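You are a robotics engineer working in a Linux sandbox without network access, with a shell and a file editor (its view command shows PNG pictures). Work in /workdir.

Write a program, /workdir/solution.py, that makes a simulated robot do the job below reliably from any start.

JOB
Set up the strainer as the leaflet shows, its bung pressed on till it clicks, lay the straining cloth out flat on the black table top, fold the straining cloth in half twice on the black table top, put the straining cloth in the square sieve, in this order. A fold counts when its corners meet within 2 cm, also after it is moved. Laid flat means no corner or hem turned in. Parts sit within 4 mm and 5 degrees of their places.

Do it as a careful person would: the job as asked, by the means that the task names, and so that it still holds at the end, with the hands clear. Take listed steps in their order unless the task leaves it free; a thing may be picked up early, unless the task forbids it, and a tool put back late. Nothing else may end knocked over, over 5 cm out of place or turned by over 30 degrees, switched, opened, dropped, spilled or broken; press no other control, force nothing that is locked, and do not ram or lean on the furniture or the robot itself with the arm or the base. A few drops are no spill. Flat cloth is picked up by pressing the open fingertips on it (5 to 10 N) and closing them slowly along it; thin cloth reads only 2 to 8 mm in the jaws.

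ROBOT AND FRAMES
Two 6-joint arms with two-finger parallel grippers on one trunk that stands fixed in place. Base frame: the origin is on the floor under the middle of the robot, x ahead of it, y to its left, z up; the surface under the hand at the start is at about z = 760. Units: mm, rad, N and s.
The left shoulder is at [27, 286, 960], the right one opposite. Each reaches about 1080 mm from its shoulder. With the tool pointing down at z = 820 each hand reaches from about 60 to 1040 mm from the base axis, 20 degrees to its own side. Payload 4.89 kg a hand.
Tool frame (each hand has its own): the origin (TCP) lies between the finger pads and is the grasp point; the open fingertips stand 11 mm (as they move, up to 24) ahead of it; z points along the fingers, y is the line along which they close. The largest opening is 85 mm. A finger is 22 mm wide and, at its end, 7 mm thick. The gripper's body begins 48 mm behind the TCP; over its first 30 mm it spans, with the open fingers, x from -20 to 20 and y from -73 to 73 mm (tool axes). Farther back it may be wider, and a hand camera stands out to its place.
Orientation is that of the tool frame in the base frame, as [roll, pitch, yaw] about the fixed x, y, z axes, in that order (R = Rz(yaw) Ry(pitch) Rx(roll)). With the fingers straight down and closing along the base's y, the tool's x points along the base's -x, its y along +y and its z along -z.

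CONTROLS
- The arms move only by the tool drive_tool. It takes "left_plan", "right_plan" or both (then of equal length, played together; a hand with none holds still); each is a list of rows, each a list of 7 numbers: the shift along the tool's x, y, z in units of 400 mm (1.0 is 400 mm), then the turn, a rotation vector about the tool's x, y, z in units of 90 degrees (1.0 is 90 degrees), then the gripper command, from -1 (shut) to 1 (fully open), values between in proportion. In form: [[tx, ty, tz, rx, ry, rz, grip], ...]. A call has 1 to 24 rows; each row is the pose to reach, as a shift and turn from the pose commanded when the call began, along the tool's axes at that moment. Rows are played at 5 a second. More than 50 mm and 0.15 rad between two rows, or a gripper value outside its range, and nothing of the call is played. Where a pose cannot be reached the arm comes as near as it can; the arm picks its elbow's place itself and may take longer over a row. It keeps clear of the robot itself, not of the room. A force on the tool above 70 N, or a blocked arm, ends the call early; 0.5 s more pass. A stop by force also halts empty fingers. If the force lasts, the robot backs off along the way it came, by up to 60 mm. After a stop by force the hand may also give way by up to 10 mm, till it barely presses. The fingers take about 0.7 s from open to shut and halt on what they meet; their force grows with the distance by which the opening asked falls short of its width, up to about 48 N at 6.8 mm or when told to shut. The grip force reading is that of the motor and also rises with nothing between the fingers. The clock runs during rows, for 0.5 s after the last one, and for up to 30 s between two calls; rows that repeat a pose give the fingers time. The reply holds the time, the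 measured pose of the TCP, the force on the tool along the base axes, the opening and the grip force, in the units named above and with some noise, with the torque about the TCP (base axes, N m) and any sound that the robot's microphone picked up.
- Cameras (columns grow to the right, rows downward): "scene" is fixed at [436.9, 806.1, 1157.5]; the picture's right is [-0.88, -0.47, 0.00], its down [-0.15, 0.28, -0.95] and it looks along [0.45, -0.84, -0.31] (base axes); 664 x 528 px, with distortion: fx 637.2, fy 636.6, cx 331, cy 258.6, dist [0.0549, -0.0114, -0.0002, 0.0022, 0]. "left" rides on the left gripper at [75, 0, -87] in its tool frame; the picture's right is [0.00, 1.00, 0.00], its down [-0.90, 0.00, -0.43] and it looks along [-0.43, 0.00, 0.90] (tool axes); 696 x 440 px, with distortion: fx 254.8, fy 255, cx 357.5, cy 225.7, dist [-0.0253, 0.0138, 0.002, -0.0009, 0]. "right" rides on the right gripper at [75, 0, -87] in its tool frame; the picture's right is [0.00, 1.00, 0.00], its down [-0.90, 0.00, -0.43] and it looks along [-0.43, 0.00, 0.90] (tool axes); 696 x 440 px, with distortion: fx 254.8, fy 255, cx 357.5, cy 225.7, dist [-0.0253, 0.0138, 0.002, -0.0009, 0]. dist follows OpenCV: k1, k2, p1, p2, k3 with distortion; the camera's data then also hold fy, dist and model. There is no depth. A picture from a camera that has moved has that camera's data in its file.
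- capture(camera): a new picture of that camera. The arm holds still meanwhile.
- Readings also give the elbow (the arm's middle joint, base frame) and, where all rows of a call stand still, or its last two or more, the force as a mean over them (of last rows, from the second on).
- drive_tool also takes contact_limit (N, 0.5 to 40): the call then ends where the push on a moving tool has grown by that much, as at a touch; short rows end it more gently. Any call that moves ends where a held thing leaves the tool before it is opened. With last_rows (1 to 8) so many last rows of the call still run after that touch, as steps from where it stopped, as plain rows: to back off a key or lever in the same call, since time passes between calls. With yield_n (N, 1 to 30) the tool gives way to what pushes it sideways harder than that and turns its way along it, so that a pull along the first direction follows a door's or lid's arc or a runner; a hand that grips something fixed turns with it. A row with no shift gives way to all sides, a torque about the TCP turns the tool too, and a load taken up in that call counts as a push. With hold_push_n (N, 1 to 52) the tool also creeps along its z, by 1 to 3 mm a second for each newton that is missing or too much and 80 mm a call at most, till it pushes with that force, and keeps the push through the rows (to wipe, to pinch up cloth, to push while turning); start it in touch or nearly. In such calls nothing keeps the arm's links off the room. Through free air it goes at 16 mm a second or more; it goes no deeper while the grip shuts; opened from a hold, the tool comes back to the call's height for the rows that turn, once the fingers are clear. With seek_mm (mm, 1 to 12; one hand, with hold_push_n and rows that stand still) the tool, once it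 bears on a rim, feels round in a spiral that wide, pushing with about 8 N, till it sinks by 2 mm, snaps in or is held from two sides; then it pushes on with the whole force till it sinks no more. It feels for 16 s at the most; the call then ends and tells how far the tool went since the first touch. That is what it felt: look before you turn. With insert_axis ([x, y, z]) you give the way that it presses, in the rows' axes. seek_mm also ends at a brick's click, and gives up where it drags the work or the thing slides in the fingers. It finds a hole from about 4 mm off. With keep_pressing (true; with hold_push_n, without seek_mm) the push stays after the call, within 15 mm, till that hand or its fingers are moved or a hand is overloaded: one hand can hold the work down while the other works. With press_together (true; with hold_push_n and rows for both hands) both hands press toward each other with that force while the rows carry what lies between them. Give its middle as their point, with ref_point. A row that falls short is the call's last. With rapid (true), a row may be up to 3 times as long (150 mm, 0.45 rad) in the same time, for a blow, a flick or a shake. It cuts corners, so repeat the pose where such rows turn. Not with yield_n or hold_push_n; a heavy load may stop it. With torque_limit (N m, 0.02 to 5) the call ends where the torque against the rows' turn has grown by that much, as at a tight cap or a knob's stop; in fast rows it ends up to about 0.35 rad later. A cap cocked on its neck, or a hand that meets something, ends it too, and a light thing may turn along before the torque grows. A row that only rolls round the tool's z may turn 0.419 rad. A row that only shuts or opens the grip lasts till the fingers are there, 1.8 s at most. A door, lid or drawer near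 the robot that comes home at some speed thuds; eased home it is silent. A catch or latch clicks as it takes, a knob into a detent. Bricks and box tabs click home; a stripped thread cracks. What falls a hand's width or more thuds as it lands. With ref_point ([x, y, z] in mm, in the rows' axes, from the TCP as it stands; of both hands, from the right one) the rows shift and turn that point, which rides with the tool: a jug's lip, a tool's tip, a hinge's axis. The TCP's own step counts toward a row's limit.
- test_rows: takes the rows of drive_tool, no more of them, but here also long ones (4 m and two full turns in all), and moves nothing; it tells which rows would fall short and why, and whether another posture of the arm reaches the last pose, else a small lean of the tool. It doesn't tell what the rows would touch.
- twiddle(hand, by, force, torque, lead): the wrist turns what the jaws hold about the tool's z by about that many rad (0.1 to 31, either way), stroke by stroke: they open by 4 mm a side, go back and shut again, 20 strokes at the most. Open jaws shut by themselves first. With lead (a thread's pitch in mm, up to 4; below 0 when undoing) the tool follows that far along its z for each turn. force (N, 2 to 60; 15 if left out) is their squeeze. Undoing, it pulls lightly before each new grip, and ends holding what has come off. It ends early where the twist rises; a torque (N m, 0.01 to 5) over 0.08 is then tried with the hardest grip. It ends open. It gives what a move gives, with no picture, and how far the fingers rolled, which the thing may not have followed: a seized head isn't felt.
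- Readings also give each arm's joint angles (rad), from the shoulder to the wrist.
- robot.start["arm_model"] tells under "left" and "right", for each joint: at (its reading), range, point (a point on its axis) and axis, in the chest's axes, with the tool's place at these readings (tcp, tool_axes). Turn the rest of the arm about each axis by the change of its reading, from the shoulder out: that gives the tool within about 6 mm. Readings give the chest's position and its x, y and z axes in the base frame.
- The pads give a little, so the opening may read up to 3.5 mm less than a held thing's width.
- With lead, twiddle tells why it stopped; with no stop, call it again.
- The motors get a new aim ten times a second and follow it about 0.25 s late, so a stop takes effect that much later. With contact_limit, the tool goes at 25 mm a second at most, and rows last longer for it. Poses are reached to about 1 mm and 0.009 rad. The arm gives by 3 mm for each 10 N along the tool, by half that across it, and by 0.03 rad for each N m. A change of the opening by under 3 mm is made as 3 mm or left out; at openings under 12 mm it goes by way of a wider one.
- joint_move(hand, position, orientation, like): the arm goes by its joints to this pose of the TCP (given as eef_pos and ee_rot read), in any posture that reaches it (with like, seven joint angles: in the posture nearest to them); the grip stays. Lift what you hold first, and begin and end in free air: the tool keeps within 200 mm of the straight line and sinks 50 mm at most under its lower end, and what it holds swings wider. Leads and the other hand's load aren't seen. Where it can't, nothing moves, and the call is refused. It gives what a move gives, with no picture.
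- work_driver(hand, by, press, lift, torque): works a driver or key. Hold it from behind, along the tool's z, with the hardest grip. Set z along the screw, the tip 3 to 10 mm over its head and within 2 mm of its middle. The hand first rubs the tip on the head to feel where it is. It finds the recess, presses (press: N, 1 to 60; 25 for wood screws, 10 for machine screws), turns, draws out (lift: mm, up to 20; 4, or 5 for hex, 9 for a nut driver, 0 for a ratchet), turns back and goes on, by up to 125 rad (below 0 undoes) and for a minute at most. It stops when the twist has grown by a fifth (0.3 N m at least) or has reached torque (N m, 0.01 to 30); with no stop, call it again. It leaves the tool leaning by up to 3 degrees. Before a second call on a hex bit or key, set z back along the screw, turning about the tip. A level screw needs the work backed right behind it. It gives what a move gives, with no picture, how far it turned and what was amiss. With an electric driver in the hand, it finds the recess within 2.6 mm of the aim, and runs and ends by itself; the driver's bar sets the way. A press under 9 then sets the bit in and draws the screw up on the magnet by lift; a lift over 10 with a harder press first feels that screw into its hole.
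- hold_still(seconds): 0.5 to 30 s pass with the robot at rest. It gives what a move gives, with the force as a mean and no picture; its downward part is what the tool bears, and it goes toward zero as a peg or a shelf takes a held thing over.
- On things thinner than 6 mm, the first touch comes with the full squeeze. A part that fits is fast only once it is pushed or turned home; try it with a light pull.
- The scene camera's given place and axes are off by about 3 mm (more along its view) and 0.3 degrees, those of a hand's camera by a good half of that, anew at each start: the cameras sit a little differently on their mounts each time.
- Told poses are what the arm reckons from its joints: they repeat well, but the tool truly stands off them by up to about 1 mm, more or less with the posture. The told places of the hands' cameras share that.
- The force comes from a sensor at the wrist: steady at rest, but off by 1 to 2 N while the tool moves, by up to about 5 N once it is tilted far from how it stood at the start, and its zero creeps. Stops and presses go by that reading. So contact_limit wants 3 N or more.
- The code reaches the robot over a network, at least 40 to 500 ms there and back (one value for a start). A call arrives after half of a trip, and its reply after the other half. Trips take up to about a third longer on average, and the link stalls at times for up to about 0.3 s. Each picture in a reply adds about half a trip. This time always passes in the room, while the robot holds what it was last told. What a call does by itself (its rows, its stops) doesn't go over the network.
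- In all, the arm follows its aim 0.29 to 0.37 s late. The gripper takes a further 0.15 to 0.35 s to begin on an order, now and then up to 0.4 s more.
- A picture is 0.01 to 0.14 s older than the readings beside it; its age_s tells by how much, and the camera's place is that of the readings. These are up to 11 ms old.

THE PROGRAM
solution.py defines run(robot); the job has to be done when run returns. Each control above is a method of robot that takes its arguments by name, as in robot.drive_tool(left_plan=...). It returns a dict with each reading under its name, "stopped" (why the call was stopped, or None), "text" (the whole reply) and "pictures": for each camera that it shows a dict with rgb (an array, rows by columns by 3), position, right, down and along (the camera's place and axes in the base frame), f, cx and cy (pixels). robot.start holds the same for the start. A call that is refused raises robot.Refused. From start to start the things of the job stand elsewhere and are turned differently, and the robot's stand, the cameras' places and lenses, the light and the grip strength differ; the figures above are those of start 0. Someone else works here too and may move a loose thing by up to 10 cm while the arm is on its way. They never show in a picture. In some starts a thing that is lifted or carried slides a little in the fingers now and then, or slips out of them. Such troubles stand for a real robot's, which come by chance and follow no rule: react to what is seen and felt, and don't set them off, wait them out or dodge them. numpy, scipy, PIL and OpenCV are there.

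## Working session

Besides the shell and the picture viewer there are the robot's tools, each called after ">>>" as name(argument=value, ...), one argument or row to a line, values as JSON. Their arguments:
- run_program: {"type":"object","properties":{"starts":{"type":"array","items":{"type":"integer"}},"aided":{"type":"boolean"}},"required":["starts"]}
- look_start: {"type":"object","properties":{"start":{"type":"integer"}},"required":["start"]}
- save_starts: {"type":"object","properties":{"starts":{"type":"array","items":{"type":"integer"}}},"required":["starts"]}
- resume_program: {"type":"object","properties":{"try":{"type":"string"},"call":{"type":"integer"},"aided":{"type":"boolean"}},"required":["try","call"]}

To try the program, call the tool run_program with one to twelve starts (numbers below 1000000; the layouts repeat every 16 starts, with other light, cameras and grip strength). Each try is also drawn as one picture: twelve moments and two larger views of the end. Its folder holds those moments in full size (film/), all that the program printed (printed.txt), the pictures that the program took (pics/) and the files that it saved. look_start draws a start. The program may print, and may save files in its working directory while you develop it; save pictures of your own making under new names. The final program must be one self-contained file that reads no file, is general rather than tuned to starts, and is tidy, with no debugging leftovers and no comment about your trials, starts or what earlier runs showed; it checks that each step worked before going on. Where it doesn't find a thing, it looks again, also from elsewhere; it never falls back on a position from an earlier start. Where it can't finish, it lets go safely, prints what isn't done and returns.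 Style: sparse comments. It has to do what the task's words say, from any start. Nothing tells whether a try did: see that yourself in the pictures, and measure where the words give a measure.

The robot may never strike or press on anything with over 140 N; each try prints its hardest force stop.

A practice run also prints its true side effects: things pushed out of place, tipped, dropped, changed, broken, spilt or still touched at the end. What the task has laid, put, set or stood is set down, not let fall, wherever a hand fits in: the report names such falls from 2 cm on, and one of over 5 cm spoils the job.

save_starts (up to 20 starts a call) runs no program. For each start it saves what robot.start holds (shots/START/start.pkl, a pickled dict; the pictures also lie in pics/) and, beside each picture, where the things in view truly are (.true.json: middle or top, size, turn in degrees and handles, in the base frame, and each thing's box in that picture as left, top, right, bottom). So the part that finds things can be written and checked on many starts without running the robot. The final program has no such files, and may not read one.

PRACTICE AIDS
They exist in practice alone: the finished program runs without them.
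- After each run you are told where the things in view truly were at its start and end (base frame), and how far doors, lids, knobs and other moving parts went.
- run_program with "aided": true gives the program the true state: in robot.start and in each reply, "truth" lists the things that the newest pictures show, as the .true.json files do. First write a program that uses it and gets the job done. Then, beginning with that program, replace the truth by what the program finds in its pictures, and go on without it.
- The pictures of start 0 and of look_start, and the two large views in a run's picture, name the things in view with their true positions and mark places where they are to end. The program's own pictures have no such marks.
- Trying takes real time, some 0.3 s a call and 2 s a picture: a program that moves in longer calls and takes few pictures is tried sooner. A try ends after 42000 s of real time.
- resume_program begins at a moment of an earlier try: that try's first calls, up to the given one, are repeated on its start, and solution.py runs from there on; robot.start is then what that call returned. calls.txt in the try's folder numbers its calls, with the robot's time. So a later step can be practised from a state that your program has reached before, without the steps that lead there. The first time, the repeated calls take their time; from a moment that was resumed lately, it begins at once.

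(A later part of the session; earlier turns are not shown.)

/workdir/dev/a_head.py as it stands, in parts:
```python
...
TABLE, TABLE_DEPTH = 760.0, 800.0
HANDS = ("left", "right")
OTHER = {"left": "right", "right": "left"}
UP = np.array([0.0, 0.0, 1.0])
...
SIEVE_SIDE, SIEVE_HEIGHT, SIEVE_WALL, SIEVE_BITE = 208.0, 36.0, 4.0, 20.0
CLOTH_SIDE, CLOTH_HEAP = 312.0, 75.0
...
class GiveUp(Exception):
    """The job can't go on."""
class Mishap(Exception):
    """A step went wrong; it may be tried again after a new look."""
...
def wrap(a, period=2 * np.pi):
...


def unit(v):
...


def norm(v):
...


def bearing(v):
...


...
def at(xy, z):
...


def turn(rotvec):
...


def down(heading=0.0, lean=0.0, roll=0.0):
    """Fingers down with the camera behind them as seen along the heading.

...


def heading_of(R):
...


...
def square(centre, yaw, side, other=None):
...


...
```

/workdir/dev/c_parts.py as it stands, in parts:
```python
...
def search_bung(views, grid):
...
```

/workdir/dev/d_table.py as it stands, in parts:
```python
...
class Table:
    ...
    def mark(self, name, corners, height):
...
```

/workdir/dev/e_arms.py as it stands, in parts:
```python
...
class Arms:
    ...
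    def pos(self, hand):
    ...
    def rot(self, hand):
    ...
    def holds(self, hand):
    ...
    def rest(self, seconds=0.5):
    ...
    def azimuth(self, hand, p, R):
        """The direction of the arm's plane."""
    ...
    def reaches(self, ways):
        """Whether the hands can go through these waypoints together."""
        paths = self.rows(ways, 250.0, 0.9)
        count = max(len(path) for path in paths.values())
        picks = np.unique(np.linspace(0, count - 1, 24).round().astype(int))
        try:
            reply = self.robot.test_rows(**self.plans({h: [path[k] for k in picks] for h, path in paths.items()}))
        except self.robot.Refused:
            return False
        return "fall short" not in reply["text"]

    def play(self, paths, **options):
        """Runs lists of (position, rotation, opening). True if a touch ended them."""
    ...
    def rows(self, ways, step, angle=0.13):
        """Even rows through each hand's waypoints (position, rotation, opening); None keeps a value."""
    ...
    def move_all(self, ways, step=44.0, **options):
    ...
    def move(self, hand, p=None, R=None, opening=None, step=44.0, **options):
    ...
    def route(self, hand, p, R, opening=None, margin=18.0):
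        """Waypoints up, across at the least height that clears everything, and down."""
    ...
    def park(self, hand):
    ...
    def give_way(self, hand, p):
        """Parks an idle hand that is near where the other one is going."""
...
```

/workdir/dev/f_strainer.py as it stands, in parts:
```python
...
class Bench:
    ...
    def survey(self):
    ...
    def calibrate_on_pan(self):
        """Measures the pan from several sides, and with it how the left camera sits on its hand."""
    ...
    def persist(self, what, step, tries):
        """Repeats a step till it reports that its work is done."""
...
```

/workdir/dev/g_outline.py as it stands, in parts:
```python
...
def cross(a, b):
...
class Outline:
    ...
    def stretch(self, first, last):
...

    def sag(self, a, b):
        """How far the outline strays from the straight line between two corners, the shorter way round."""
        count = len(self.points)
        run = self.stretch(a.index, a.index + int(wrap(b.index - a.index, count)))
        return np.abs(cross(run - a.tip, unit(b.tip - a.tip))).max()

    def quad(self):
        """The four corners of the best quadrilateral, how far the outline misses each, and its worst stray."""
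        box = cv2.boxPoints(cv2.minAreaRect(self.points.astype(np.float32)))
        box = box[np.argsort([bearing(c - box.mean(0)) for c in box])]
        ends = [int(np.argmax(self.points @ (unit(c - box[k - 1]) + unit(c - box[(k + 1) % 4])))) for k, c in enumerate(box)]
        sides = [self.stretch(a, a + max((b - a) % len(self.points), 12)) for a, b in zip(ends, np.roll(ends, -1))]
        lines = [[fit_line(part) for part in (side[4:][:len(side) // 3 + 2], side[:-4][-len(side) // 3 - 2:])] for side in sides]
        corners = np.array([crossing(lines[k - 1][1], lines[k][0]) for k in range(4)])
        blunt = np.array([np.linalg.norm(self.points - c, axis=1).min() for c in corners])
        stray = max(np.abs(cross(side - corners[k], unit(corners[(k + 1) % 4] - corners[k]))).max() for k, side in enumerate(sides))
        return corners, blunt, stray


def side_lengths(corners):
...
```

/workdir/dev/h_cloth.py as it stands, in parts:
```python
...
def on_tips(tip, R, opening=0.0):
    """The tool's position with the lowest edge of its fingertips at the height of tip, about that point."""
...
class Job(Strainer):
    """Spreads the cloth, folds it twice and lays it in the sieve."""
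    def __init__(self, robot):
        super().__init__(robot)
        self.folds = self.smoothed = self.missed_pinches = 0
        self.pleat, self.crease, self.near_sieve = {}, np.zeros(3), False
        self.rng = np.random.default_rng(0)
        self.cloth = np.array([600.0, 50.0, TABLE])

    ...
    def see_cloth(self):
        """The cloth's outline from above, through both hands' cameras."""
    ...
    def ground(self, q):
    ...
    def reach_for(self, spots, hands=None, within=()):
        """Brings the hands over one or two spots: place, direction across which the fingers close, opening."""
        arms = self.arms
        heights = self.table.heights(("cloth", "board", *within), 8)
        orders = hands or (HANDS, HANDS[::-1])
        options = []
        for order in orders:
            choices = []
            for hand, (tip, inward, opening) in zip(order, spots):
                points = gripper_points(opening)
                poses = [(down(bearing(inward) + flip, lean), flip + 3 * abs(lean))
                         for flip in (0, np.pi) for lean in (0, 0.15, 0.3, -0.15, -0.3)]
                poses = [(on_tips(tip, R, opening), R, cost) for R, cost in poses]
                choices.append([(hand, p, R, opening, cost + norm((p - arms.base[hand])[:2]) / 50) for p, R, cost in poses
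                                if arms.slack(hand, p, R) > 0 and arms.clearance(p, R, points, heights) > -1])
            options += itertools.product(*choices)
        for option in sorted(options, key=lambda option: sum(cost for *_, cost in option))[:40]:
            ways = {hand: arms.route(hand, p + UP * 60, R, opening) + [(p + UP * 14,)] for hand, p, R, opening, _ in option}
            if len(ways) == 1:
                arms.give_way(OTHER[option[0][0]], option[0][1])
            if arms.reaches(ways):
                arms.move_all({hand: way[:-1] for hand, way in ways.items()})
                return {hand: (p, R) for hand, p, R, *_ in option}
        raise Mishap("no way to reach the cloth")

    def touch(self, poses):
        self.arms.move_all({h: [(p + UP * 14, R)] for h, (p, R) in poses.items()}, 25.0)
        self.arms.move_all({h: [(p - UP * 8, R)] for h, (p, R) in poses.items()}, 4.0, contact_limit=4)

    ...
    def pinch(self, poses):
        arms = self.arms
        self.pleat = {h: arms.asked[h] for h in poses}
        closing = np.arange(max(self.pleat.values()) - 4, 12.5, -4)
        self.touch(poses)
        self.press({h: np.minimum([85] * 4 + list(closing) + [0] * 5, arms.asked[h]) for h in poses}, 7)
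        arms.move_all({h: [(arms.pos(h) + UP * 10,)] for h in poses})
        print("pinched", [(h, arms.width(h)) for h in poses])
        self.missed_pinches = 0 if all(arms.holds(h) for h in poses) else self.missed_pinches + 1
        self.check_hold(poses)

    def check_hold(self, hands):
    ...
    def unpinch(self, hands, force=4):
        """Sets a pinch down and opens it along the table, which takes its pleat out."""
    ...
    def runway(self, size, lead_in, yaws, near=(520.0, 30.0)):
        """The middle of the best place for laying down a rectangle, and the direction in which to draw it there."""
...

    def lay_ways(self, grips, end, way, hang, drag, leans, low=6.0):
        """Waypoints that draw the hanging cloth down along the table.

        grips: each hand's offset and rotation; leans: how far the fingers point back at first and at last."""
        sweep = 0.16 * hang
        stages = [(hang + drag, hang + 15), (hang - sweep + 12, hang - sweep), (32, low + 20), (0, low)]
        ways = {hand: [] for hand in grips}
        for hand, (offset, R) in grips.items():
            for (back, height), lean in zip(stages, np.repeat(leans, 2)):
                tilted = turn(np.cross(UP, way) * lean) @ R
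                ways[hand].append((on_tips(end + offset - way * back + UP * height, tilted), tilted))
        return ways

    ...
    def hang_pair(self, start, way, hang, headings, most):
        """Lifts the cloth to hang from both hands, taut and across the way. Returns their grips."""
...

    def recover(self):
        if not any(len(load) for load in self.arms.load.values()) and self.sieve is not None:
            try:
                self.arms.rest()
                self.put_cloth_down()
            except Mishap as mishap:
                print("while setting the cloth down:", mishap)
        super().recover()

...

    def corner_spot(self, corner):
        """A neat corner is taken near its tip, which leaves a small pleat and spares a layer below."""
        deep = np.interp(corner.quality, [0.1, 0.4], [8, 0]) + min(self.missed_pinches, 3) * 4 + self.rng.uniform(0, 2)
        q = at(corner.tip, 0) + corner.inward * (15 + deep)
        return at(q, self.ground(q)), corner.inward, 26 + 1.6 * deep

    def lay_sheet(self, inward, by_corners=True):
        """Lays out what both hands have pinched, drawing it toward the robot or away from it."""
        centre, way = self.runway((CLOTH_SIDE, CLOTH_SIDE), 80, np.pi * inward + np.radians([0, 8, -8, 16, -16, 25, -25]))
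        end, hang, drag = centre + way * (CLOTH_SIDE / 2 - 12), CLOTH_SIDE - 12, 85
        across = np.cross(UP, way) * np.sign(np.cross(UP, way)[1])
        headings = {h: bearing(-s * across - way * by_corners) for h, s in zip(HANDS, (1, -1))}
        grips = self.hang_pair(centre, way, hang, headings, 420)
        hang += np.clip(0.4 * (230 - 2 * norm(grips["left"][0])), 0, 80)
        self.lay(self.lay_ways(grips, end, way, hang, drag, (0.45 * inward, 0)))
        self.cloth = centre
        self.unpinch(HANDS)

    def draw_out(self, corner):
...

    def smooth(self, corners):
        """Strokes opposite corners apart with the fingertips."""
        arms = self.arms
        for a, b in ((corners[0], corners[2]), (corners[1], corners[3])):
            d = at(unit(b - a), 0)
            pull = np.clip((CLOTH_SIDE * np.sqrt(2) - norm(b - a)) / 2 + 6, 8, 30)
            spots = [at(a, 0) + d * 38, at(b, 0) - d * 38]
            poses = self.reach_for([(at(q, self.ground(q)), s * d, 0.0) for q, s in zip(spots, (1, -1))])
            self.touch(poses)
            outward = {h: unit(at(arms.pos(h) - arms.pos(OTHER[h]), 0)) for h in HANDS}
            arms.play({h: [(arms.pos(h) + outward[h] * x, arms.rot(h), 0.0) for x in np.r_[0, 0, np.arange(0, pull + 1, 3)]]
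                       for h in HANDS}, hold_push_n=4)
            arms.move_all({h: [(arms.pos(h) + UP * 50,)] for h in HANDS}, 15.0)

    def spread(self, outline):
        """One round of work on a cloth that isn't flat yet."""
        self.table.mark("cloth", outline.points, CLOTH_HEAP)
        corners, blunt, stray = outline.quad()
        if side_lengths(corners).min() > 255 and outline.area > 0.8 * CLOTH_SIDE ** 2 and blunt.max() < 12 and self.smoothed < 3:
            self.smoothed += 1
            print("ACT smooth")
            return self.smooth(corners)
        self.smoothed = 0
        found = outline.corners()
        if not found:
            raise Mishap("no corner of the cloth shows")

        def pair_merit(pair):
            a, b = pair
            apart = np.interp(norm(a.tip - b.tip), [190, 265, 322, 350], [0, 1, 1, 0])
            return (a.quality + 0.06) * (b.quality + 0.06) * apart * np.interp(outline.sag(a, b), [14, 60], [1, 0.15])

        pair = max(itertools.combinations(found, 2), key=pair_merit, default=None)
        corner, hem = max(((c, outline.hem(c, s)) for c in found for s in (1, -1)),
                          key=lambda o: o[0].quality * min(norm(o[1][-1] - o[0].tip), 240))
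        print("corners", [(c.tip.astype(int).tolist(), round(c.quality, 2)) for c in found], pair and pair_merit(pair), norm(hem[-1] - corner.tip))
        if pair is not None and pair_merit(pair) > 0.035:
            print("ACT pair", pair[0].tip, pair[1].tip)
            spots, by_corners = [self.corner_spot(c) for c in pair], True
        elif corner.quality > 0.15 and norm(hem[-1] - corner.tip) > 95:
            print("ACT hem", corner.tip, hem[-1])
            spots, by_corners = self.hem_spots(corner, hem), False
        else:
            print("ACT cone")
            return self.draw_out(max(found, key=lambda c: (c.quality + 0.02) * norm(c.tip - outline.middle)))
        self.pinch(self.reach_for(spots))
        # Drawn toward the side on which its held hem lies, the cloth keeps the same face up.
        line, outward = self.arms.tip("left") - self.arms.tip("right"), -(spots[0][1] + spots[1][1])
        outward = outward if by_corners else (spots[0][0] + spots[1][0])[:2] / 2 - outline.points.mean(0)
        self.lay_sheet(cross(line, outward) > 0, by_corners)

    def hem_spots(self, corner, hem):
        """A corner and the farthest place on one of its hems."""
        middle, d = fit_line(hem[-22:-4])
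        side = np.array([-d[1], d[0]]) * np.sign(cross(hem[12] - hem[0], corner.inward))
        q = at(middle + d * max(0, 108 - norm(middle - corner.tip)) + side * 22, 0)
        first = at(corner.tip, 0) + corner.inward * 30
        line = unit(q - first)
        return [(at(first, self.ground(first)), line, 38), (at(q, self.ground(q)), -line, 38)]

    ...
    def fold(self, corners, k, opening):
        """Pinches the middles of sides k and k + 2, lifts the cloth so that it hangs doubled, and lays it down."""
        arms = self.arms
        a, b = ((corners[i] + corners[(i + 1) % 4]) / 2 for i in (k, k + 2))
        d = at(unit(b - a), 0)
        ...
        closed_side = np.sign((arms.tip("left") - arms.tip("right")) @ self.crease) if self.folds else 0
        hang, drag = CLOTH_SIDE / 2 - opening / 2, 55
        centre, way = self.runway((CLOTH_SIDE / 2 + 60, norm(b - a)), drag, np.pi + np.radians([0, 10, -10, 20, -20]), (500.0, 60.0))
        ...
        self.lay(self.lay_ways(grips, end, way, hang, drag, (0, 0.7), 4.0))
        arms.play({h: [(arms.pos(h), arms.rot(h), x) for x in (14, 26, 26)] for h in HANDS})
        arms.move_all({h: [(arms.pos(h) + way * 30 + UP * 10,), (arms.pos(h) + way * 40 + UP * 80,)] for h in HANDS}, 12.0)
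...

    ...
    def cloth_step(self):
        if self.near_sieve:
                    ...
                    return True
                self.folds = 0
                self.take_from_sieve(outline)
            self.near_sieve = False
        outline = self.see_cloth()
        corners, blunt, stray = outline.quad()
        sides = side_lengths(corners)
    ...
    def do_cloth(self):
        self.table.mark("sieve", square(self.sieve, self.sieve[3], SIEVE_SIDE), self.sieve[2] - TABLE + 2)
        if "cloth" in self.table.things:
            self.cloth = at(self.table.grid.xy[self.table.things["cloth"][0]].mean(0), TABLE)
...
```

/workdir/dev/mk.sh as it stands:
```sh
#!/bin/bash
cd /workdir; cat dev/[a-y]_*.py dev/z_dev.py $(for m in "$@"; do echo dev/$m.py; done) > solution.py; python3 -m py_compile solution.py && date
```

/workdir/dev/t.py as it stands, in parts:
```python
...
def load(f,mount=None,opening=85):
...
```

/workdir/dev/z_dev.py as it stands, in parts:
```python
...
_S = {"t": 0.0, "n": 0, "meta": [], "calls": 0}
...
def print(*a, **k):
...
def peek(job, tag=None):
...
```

```bash
cd /workdir; python3 - <<'E'
import re
s=open('dev/h_cloth.py').read()
def between(s,a,b,new):
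    i=s.index(a);j=s.index(b,i);return s[:i]+new+s[j:]
s=s.replace('''        self.folds = self.smoothed = self.missed_pinches = 0
''','''        self.folds = self.setbacks = 0
        self.smoothed, self.sure = 0.0, []
''')
s=between(s,'''        for option in sorted(options, key=lambda option: sum(cost''','''    def touch(''','''        costs = [sum(cost for *_, cost in option) + self.rng.normal() * self.setbacks for option in options]
        for option in (options[k] for k in np.argsort(costs)[:60]):
            ways = {hand: arms.route(hand, p + UP * 60, R, opening) for hand, p, R, opening, _ in option}
            if len(ways) == 1:
                arms.give_way(OTHER[option[0][0]], option[0][1])
            middle = np.mean([p for _, p, *_ in option], axis=0)
            if arms.reaches({hand: ways[hand] + [(p + UP * 10 + unit(middle - p) * 8,)] for hand, p, *_ in option}):
                arms.move_all(ways)
                return {hand: (p, R) for hand, p, R, *_ in option}
        raise Mishap("no way to reach the cloth")

''')
s=s.replace('''        self.missed_pinches = 0 if all(arms.holds(h) for h in poses) else self.missed_pinches + 1
        self.check_hold(poses)
''','''        if not all(arms.holds(h) for h in poses):
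            self.unpinch(poses)
            raise Mishap("the fingers didn't get hold of the cloth")
''')
s=between(s,'''    def lay_ways(''','''    def recover(''','''    def hang_pair(self, start, way, headings, most):
        """Lifts the cloth to hang from both hands at start, taut and across the way. Returns their grips."""
        arms = self.arms
        span = norm(arms.tip("left") - arms.tip("right")) - 8
        middle = (arms.tip("left") + arms.tip("right")) / 2
        line = unit(at(arms.tip("left") - arms.tip("right"), 0))
        across = np.cross(UP, way) * np.sign(np.cross(UP, way)[1])
        swing = wrap(bearing(across) - bearing(line))
        swings = {}
        for h, s in zip(HANDS, (1, -1)):
            now, there = arms.azimuth(h, arms.pos(h), arms.rot(h)), arms.azimuth(h, start + s * across * 100, down())
            twist = wrap(heading_of(arms.rot(h)) - now) + wrap(now - there)
            swings[h] = swing + (wrap(headings[h] - heading_of(arms.rot(h)) - swing, np.pi) if headings else 0)
            swings[h] = np.clip(twist + swings[h], -2.6, 2.6) - twist

        def stage(carried, lifted, turned, span):
            centre = at(middle + (start - middle) * carried, middle[2] + (start[2] - middle[2]) * lifted)
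            rots = {h: turn(UP * swings[h] * turned) @ arms.rot(h) for h in HANDS}
            return {h: (on_tips(centre + s * turn(UP * swing * turned) @ line * span / 2, rots[h]), rots[h])
                    for h, s in zip(HANDS, (1, -1))}

        early = np.interp(middle[0] - start[0], [100, 250], [0, 0.4])
        stages = [stage(*shares, span) for shares in ((early, 0.6, 0), (0.5, 0.8, 0.25), (0.7, 1, 0.5), (0.85, 1, 0.75), (1, 1, 1))]
        taut = stage(1, 1, 1, max(most, span + 20))
        arms.move_all({h: [s[h] for s in stages] for h in HANDS}, 20.0)
        self.check_hold(HANDS)
        arms.move_all({h: [taut[h]] for h in HANDS}, 3.0, contact_limit=3.5)
        span = norm(arms.tip("left") - arms.tip("right")) - 6
        print("span", span)
        peek(self, "hang")
        return {h: (s * across * span / 2, taut[h][1]) for h, s in zip(HANDS, (1, -1))}

    def swing(self, hang, end, way):
        """The fingertips' path that swings a hanging cloth back and lays it down, so that no hem is tucked under."""
        back, top = 0.73 * hang + 98, 1.1 * hang + 21
        stages = [(0.46 * hang + 36, top), (back, top), (back, top), (back - 105, top - 85), (0.45 * hang - 30, 0.75 * hang - 68), (0.15 * hang + 12, 0.2 * hang)]
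        return [end - way * behind + UP * height for behind, height in stages]

    def lay(self, grips, path, end, way, leans):
        """Lays the hanging cloth down along a swing. leans: how far the fingers point back at first and at last."""
        arms, ways = self.arms, {hand: [] for hand in grips}
        for hand, (offset, R) in grips.items():
            for tip, lean in zip(path + [end + UP * 5], np.interp(range(len(path) + 1), [2, len(path)], leans)):
                tilted = turn(np.cross(UP, way) * lean) @ R
                ways[hand].append((on_tips(tip + offset, tilted), tilted))
        arms.move_all({hand: way[:1] for hand, way in ways.items()}, 20.0)
        arms.rest(1.0)
        self.check_hold(grips)
        arms.play(arms.rows({hand: way[1:-1] for hand, way in ways.items()}, 149.0, 0.44), rapid=True)
        arms.move_all({hand: way[-1:] for hand, way in ways.items()}, 12.0)
        self.check_hold(grips)

    def draw_out(self, hand):
        """Draws the cloth out long from one hand, which brings a corner out at its far end."""
        arms = self.arms
        arms.move(OTHER[hand], at(arms.pos(OTHER[hand]), max(arms.pos(OTHER[hand])[2], TABLE + 150)), opening=50.0)
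        arms.park(OTHER[hand])
        side = 1 if hand == "left" else -1
        self.cloth, way = self.runway((440, 200), 110, side * np.radians([120, 140, 100, 160, 80, 60]))
        end, path = self.cloth + way * 170, []
        for behind, height, lean in ((490, 430, 0.8), (360, 350, 0.8), (32, 26, 0), (0, 6, 0)):
            R = turn(np.cross(UP, way) * lean) @ down(bearing(-way))
            path.append((on_tips(end - way * behind + UP * height, R), R))
        arms.move(hand, at((2 * arms.pos(hand) + path[0][0]) / 3, max(arms.pos(hand)[2], TABLE + 280)), step=25.0)
        arms.move_all({hand: path[:1]}, 25.0)
        self.check_hold([hand])
        arms.move_all({hand: path[1:]}, 18.0)
        self.unpinch([hand])

    def put_cloth_down(self):
        arms = self.arms
        hands = [h for h in HANDS if arms.holds(h)]
        if len(hands) == 1:
            self.draw_out(hands[0])
        elif hands:
            middle = (arms.tip("left") + arms.tip("right")) / 2
            offsets = {h: at(arms.tip(h) - middle, 0) for h in hands}
            self.cloth = self.runway(2 * np.abs(offsets["left"][:2]) + 160, 10, [0.0], middle[:2])[0]
            arms.move_all({h: [(at(arms.pos(h) + self.cloth - middle, arms.pos(h)[2]),),
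                               (on_tips(self.cloth + offsets[h] + UP * 20, arms.rot(h)),)] for h in hands}, 20.0)
            self.unpinch(hands)

''')
s=s.replace('''        if not any(len(load) for load in self.arms.load.values()) and self.sieve is not None:
            try:
''','''        if self.sieve is not None:
            self.setbacks += 1
            try:
''')
s=between(s,'''    def corner_spot(''','''    def smooth(''','''    def corner_spot(self, corner):
        deep = np.interp(corner.quality, [0.1, 0.4], [5, 0]) + min(self.setbacks, 2) * 4
        q = at(corner.tip, 0) + corner.inward * (24 + deep)
        return at(q, self.ground(q)), corner.inward, 42 + 1.5 * deep

    def lay_sheet(self, inward, by_corners=True):
        """Lays out what both hands have pinched, drawing it toward the robot or away from it."""
        centre, way = self.runway((CLOTH_SIDE, CLOTH_SIDE), 80, np.pi * inward + np.radians([0, 8, -8, 16, -16, 25, -25]))
        end, hang = centre + way * (CLOTH_SIDE / 2 - 18), CLOTH_SIDE - 22
        across = np.cross(UP, way) * np.sign(np.cross(UP, way)[1])
        headings = {h: bearing(-s * across - way * by_corners) for h, s in zip(HANDS, (1, -1))}
        grips = self.hang_pair(self.swing(hang, end, way)[0], way, headings, 420)
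        span = 2 * norm(grips["left"][0])
        self.lay(grips, self.swing(hang + np.clip(0.4 * (220 - span), 0, 50), end, way), end, way, (0.3, 0))
        self.cloth, self.sure = centre, [end + offset for offset, _ in grips.values() if abs(span - 262) < 22]
        self.unpinch(HANDS)

''')
s=s.replace('''/ 2 + 6, 8, 30)''','''/ 2 + 4, 6, 18)''')
s=between(s,'''    def spread(''','''    def hem_spots(''','''    def spread(self, outline):
        """One round of work on a cloth that isn't flat yet."""
        corners, blunt, stray = outline.quad()
        share = outline.area / CLOTH_SIDE ** 2
        if side_lengths(corners).min() > 272 and share > max(0.84, self.smoothed + 0.025) and blunt.max() < 12:
            self.smoothed = share
            print("ACT smooth")
            return self.smooth(corners)
        found = outline.corners()
        if not found:
            raise Mishap("no corner of the cloth shows")
        for c in found:
            c.quality *= np.exp(self.rng.normal() * 0.15 * (1 + 3 * self.setbacks))
            c.quality *= 1 + any(norm(c.tip - q[:2]) < 45 for q in self.sure)
        self.smoothed, self.sure = 0.0, []

        def pair_merit(pair):
            a, b = pair
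            arc, sag = outline.between(a, b)
            merit = np.interp(norm(a.tip - b.tip), [120, 220, 325, 350], [0, 1, 1, 0]) * np.interp(sag, [14, 60], [1, 0.3])
            return merit * np.interp(arc, [180, 275, 298, 335, 380], [0.2, 0.35, 1, 1, 0.4]) * (a.quality + 0.06) * (b.quality + 0.06)

        pair = max(itertools.combinations(found, 2), key=pair_merit, default=None)
        corner, hem = max(((c, outline.hem(c, s)) for c in found for s in (1, -1)),
                          key=lambda o: o[0].quality * min(norm(o[1][-1] - o[0].tip), 240))
        print("corners", [(c.tip.astype(int).tolist(), round(c.quality, 2)) for c in found], pair and pair_merit(pair), norm(hem[-1] - corner.tip))
        if pair is not None and pair_merit(pair) > 0.03:
            print("ACT pair", pair[0].tip, pair[1].tip)
            spots, by_corners = [self.corner_spot(c) for c in pair], True
        elif corner.quality > 0.15 and norm(hem[-1] - corner.tip) > 110 + 25 * self.setbacks:
            print("ACT hem", corner.tip, hem[-1])
            spots, by_corners = self.hem_spots(corner, hem), False
        else:
            print("ACT cone")
            corner = max(found, key=lambda c: (c.quality + 0.02) * norm(c.tip - outline.middle))
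            poses = self.reach_for([self.corner_spot(corner)], (("left",), ("right",)))
            self.pinch(poses)
            return self.draw_out(*poses)
        self.pinch(self.reach_for(spots))
        # Drawn toward the side on which its held hem lies, the cloth keeps the same face up.
        line, outward = self.arms.tip("left") - self.arms.tip("right"), -(spots[0][1] + spots[1][1])
        outward = outward if by_corners else (spots[0][0] + spots[1][0])[:2] / 2 - outline.points.mean(0)
        self.lay_sheet(cross(line, outward) > 0, by_corners)

''')
s=s.replace("middle + d * max(0, 108 - norm(middle - corner.tip))","middle + d * max(0, 120 - norm(middle - corner.tip))")
s=between(s,'''        hang, drag = CLOTH_SIDE / 2 - opening / 2, 55''','''        arms.play({h: [(arms.pos(h), arms.rot(h), x) for x in (14, 26, 26)]''','''        centre, way = self.runway((CLOTH_SIDE / 2 + 60, norm(b - a)), 60, np.pi + np.radians([0, 10, -10, 20, -20]), (500.0, 60.0))
        end = centre + way * (CLOTH_SIDE / 4 - 30)
        path = self.swing(CLOTH_SIDE / 2 - opening / 3, end, way)
        grips = self.hang_pair(path[0], way, None, norm(b - a) - 20)
        self.lay(grips, path, end, way, (0.1, 0.7))
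''')
s=s.replace('''            self.folds = 0
            self.spread(outline)
        return False
''','''            self.folds = 0
            self.spread(outline)
        self.setbacks = 0
        return False
''')
s=s.replace('''        self.table.mark("sieve", square(self.sieve, self.sieve[3], SIEVE_SIDE), self.sieve[2] - TABLE + 2)
        if "cloth"''','''        if "cloth"''')
open('dev/h_cloth.py','w').write(s)
s=open('dev/g_outline.py').read()
s=between(s,'''    def sag(''','''    def quad(''','''    def between(self, a, b):
        """The outline's length between two corners, the shorter way round, and how far it strays from straight."""
        run = self.stretch(a.index, a.index + int(wrap(b.index - a.index, len(self.points))))
        return len(run) * self.SPACING, np.abs(cross(run - a.tip, unit(b.tip - a.tip))).max()

''')
open('dev/g_outline.py','w').write(s)
s=open('dev/e_arms.py').read()
s=s.replace("paths = self.rows(ways, 250.0, 0.9)","paths = self.rows(ways, 40.0, 0.16)")
open('dev/e_arms.py','w').write(s)
E
cat > dev/m12.py <<'E'

def main(robot):
    job = Job(robot)
    views = job.survey()
    job.calibrate_on_pan()
    job.sighting = search_bung(views, job.table.grid)
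    job.persist("the bung", job.fit_bung_step, 8)
    job.sieve = np.r_[job.pan[:2], 845, job.pan[2], 0, 0]
    _S["cloth"] = True; _S["rounds"] = 10; _S["mishaps"] = 0
    pickle.dump(dict(table=job.table.__dict__ | {"grid": None}, pan=job.pan, sieve=job.sieve, mount=job.arms.mount), open("state.pkl", "wb"))
    def stop(corners): raise GiveUp("folded")
    job.put_in_sieve = stop
    try: job.do_cloth()
    except GiveUp as e:
        print(e)
        if "folded" not in str(e): job.see_cloth()
E
dev/mk.sh m8
```

```text
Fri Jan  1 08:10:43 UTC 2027
```

```bash
cd /workdir; ls dev; wc -l dev/*.py
```

```text
a_head.py
b_view.py
base0.py
c_parts.py
cam0.py
chain.py
d_table.py
e_arms.py
exp1.py
f_strainer.py
free.py
g_outline.py
h_cloth.py
hang.py
m1.py
m10.py
m11.py
m12.py
m2.py
m3.py
m4.py
m5.py
m6.py
m7.py
m8.py
m9.py
mk.sh
mont.py
old_exp0.py
py
st.py
stdata.py
t.py
v1.py
v2.py
v3.py
z_dev.py
    92 dev/a_head.py
   193 dev/b_view.py
    81 dev/base0.py
   283 dev/c_parts.py
    36 dev/cam0.py
    32 dev/chain.py
   118 dev/d_table.py
   218 dev/e_arms.py
   154 dev/exp1.py
   719 dev/f_strainer.py
    21 dev/free.py
   107 dev/g_outline.py
   418 dev/h_cloth.py
    28 dev/hang.py
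     4 dev/m1.py
    16 dev/m10.py
    39 dev/m11.py
    16 dev/m12.py
    13 dev/m2.py
    24 dev/m3.py
    45 dev/m4.py
    39 dev/m5.py
    18 dev/m6.py
    22 dev/m7.py
     7 dev/m8.py
     5 dev/m9.py
    15 dev/mont.py
    53 dev/old_exp0.py
    25 dev/st.py
    11 dev/stdata.py
    77 dev/t.py
     1 dev/v1.py
     1 dev/v2.py
     1 dev/v3.py
    68 dev/z_dev.py
  3000 total
```

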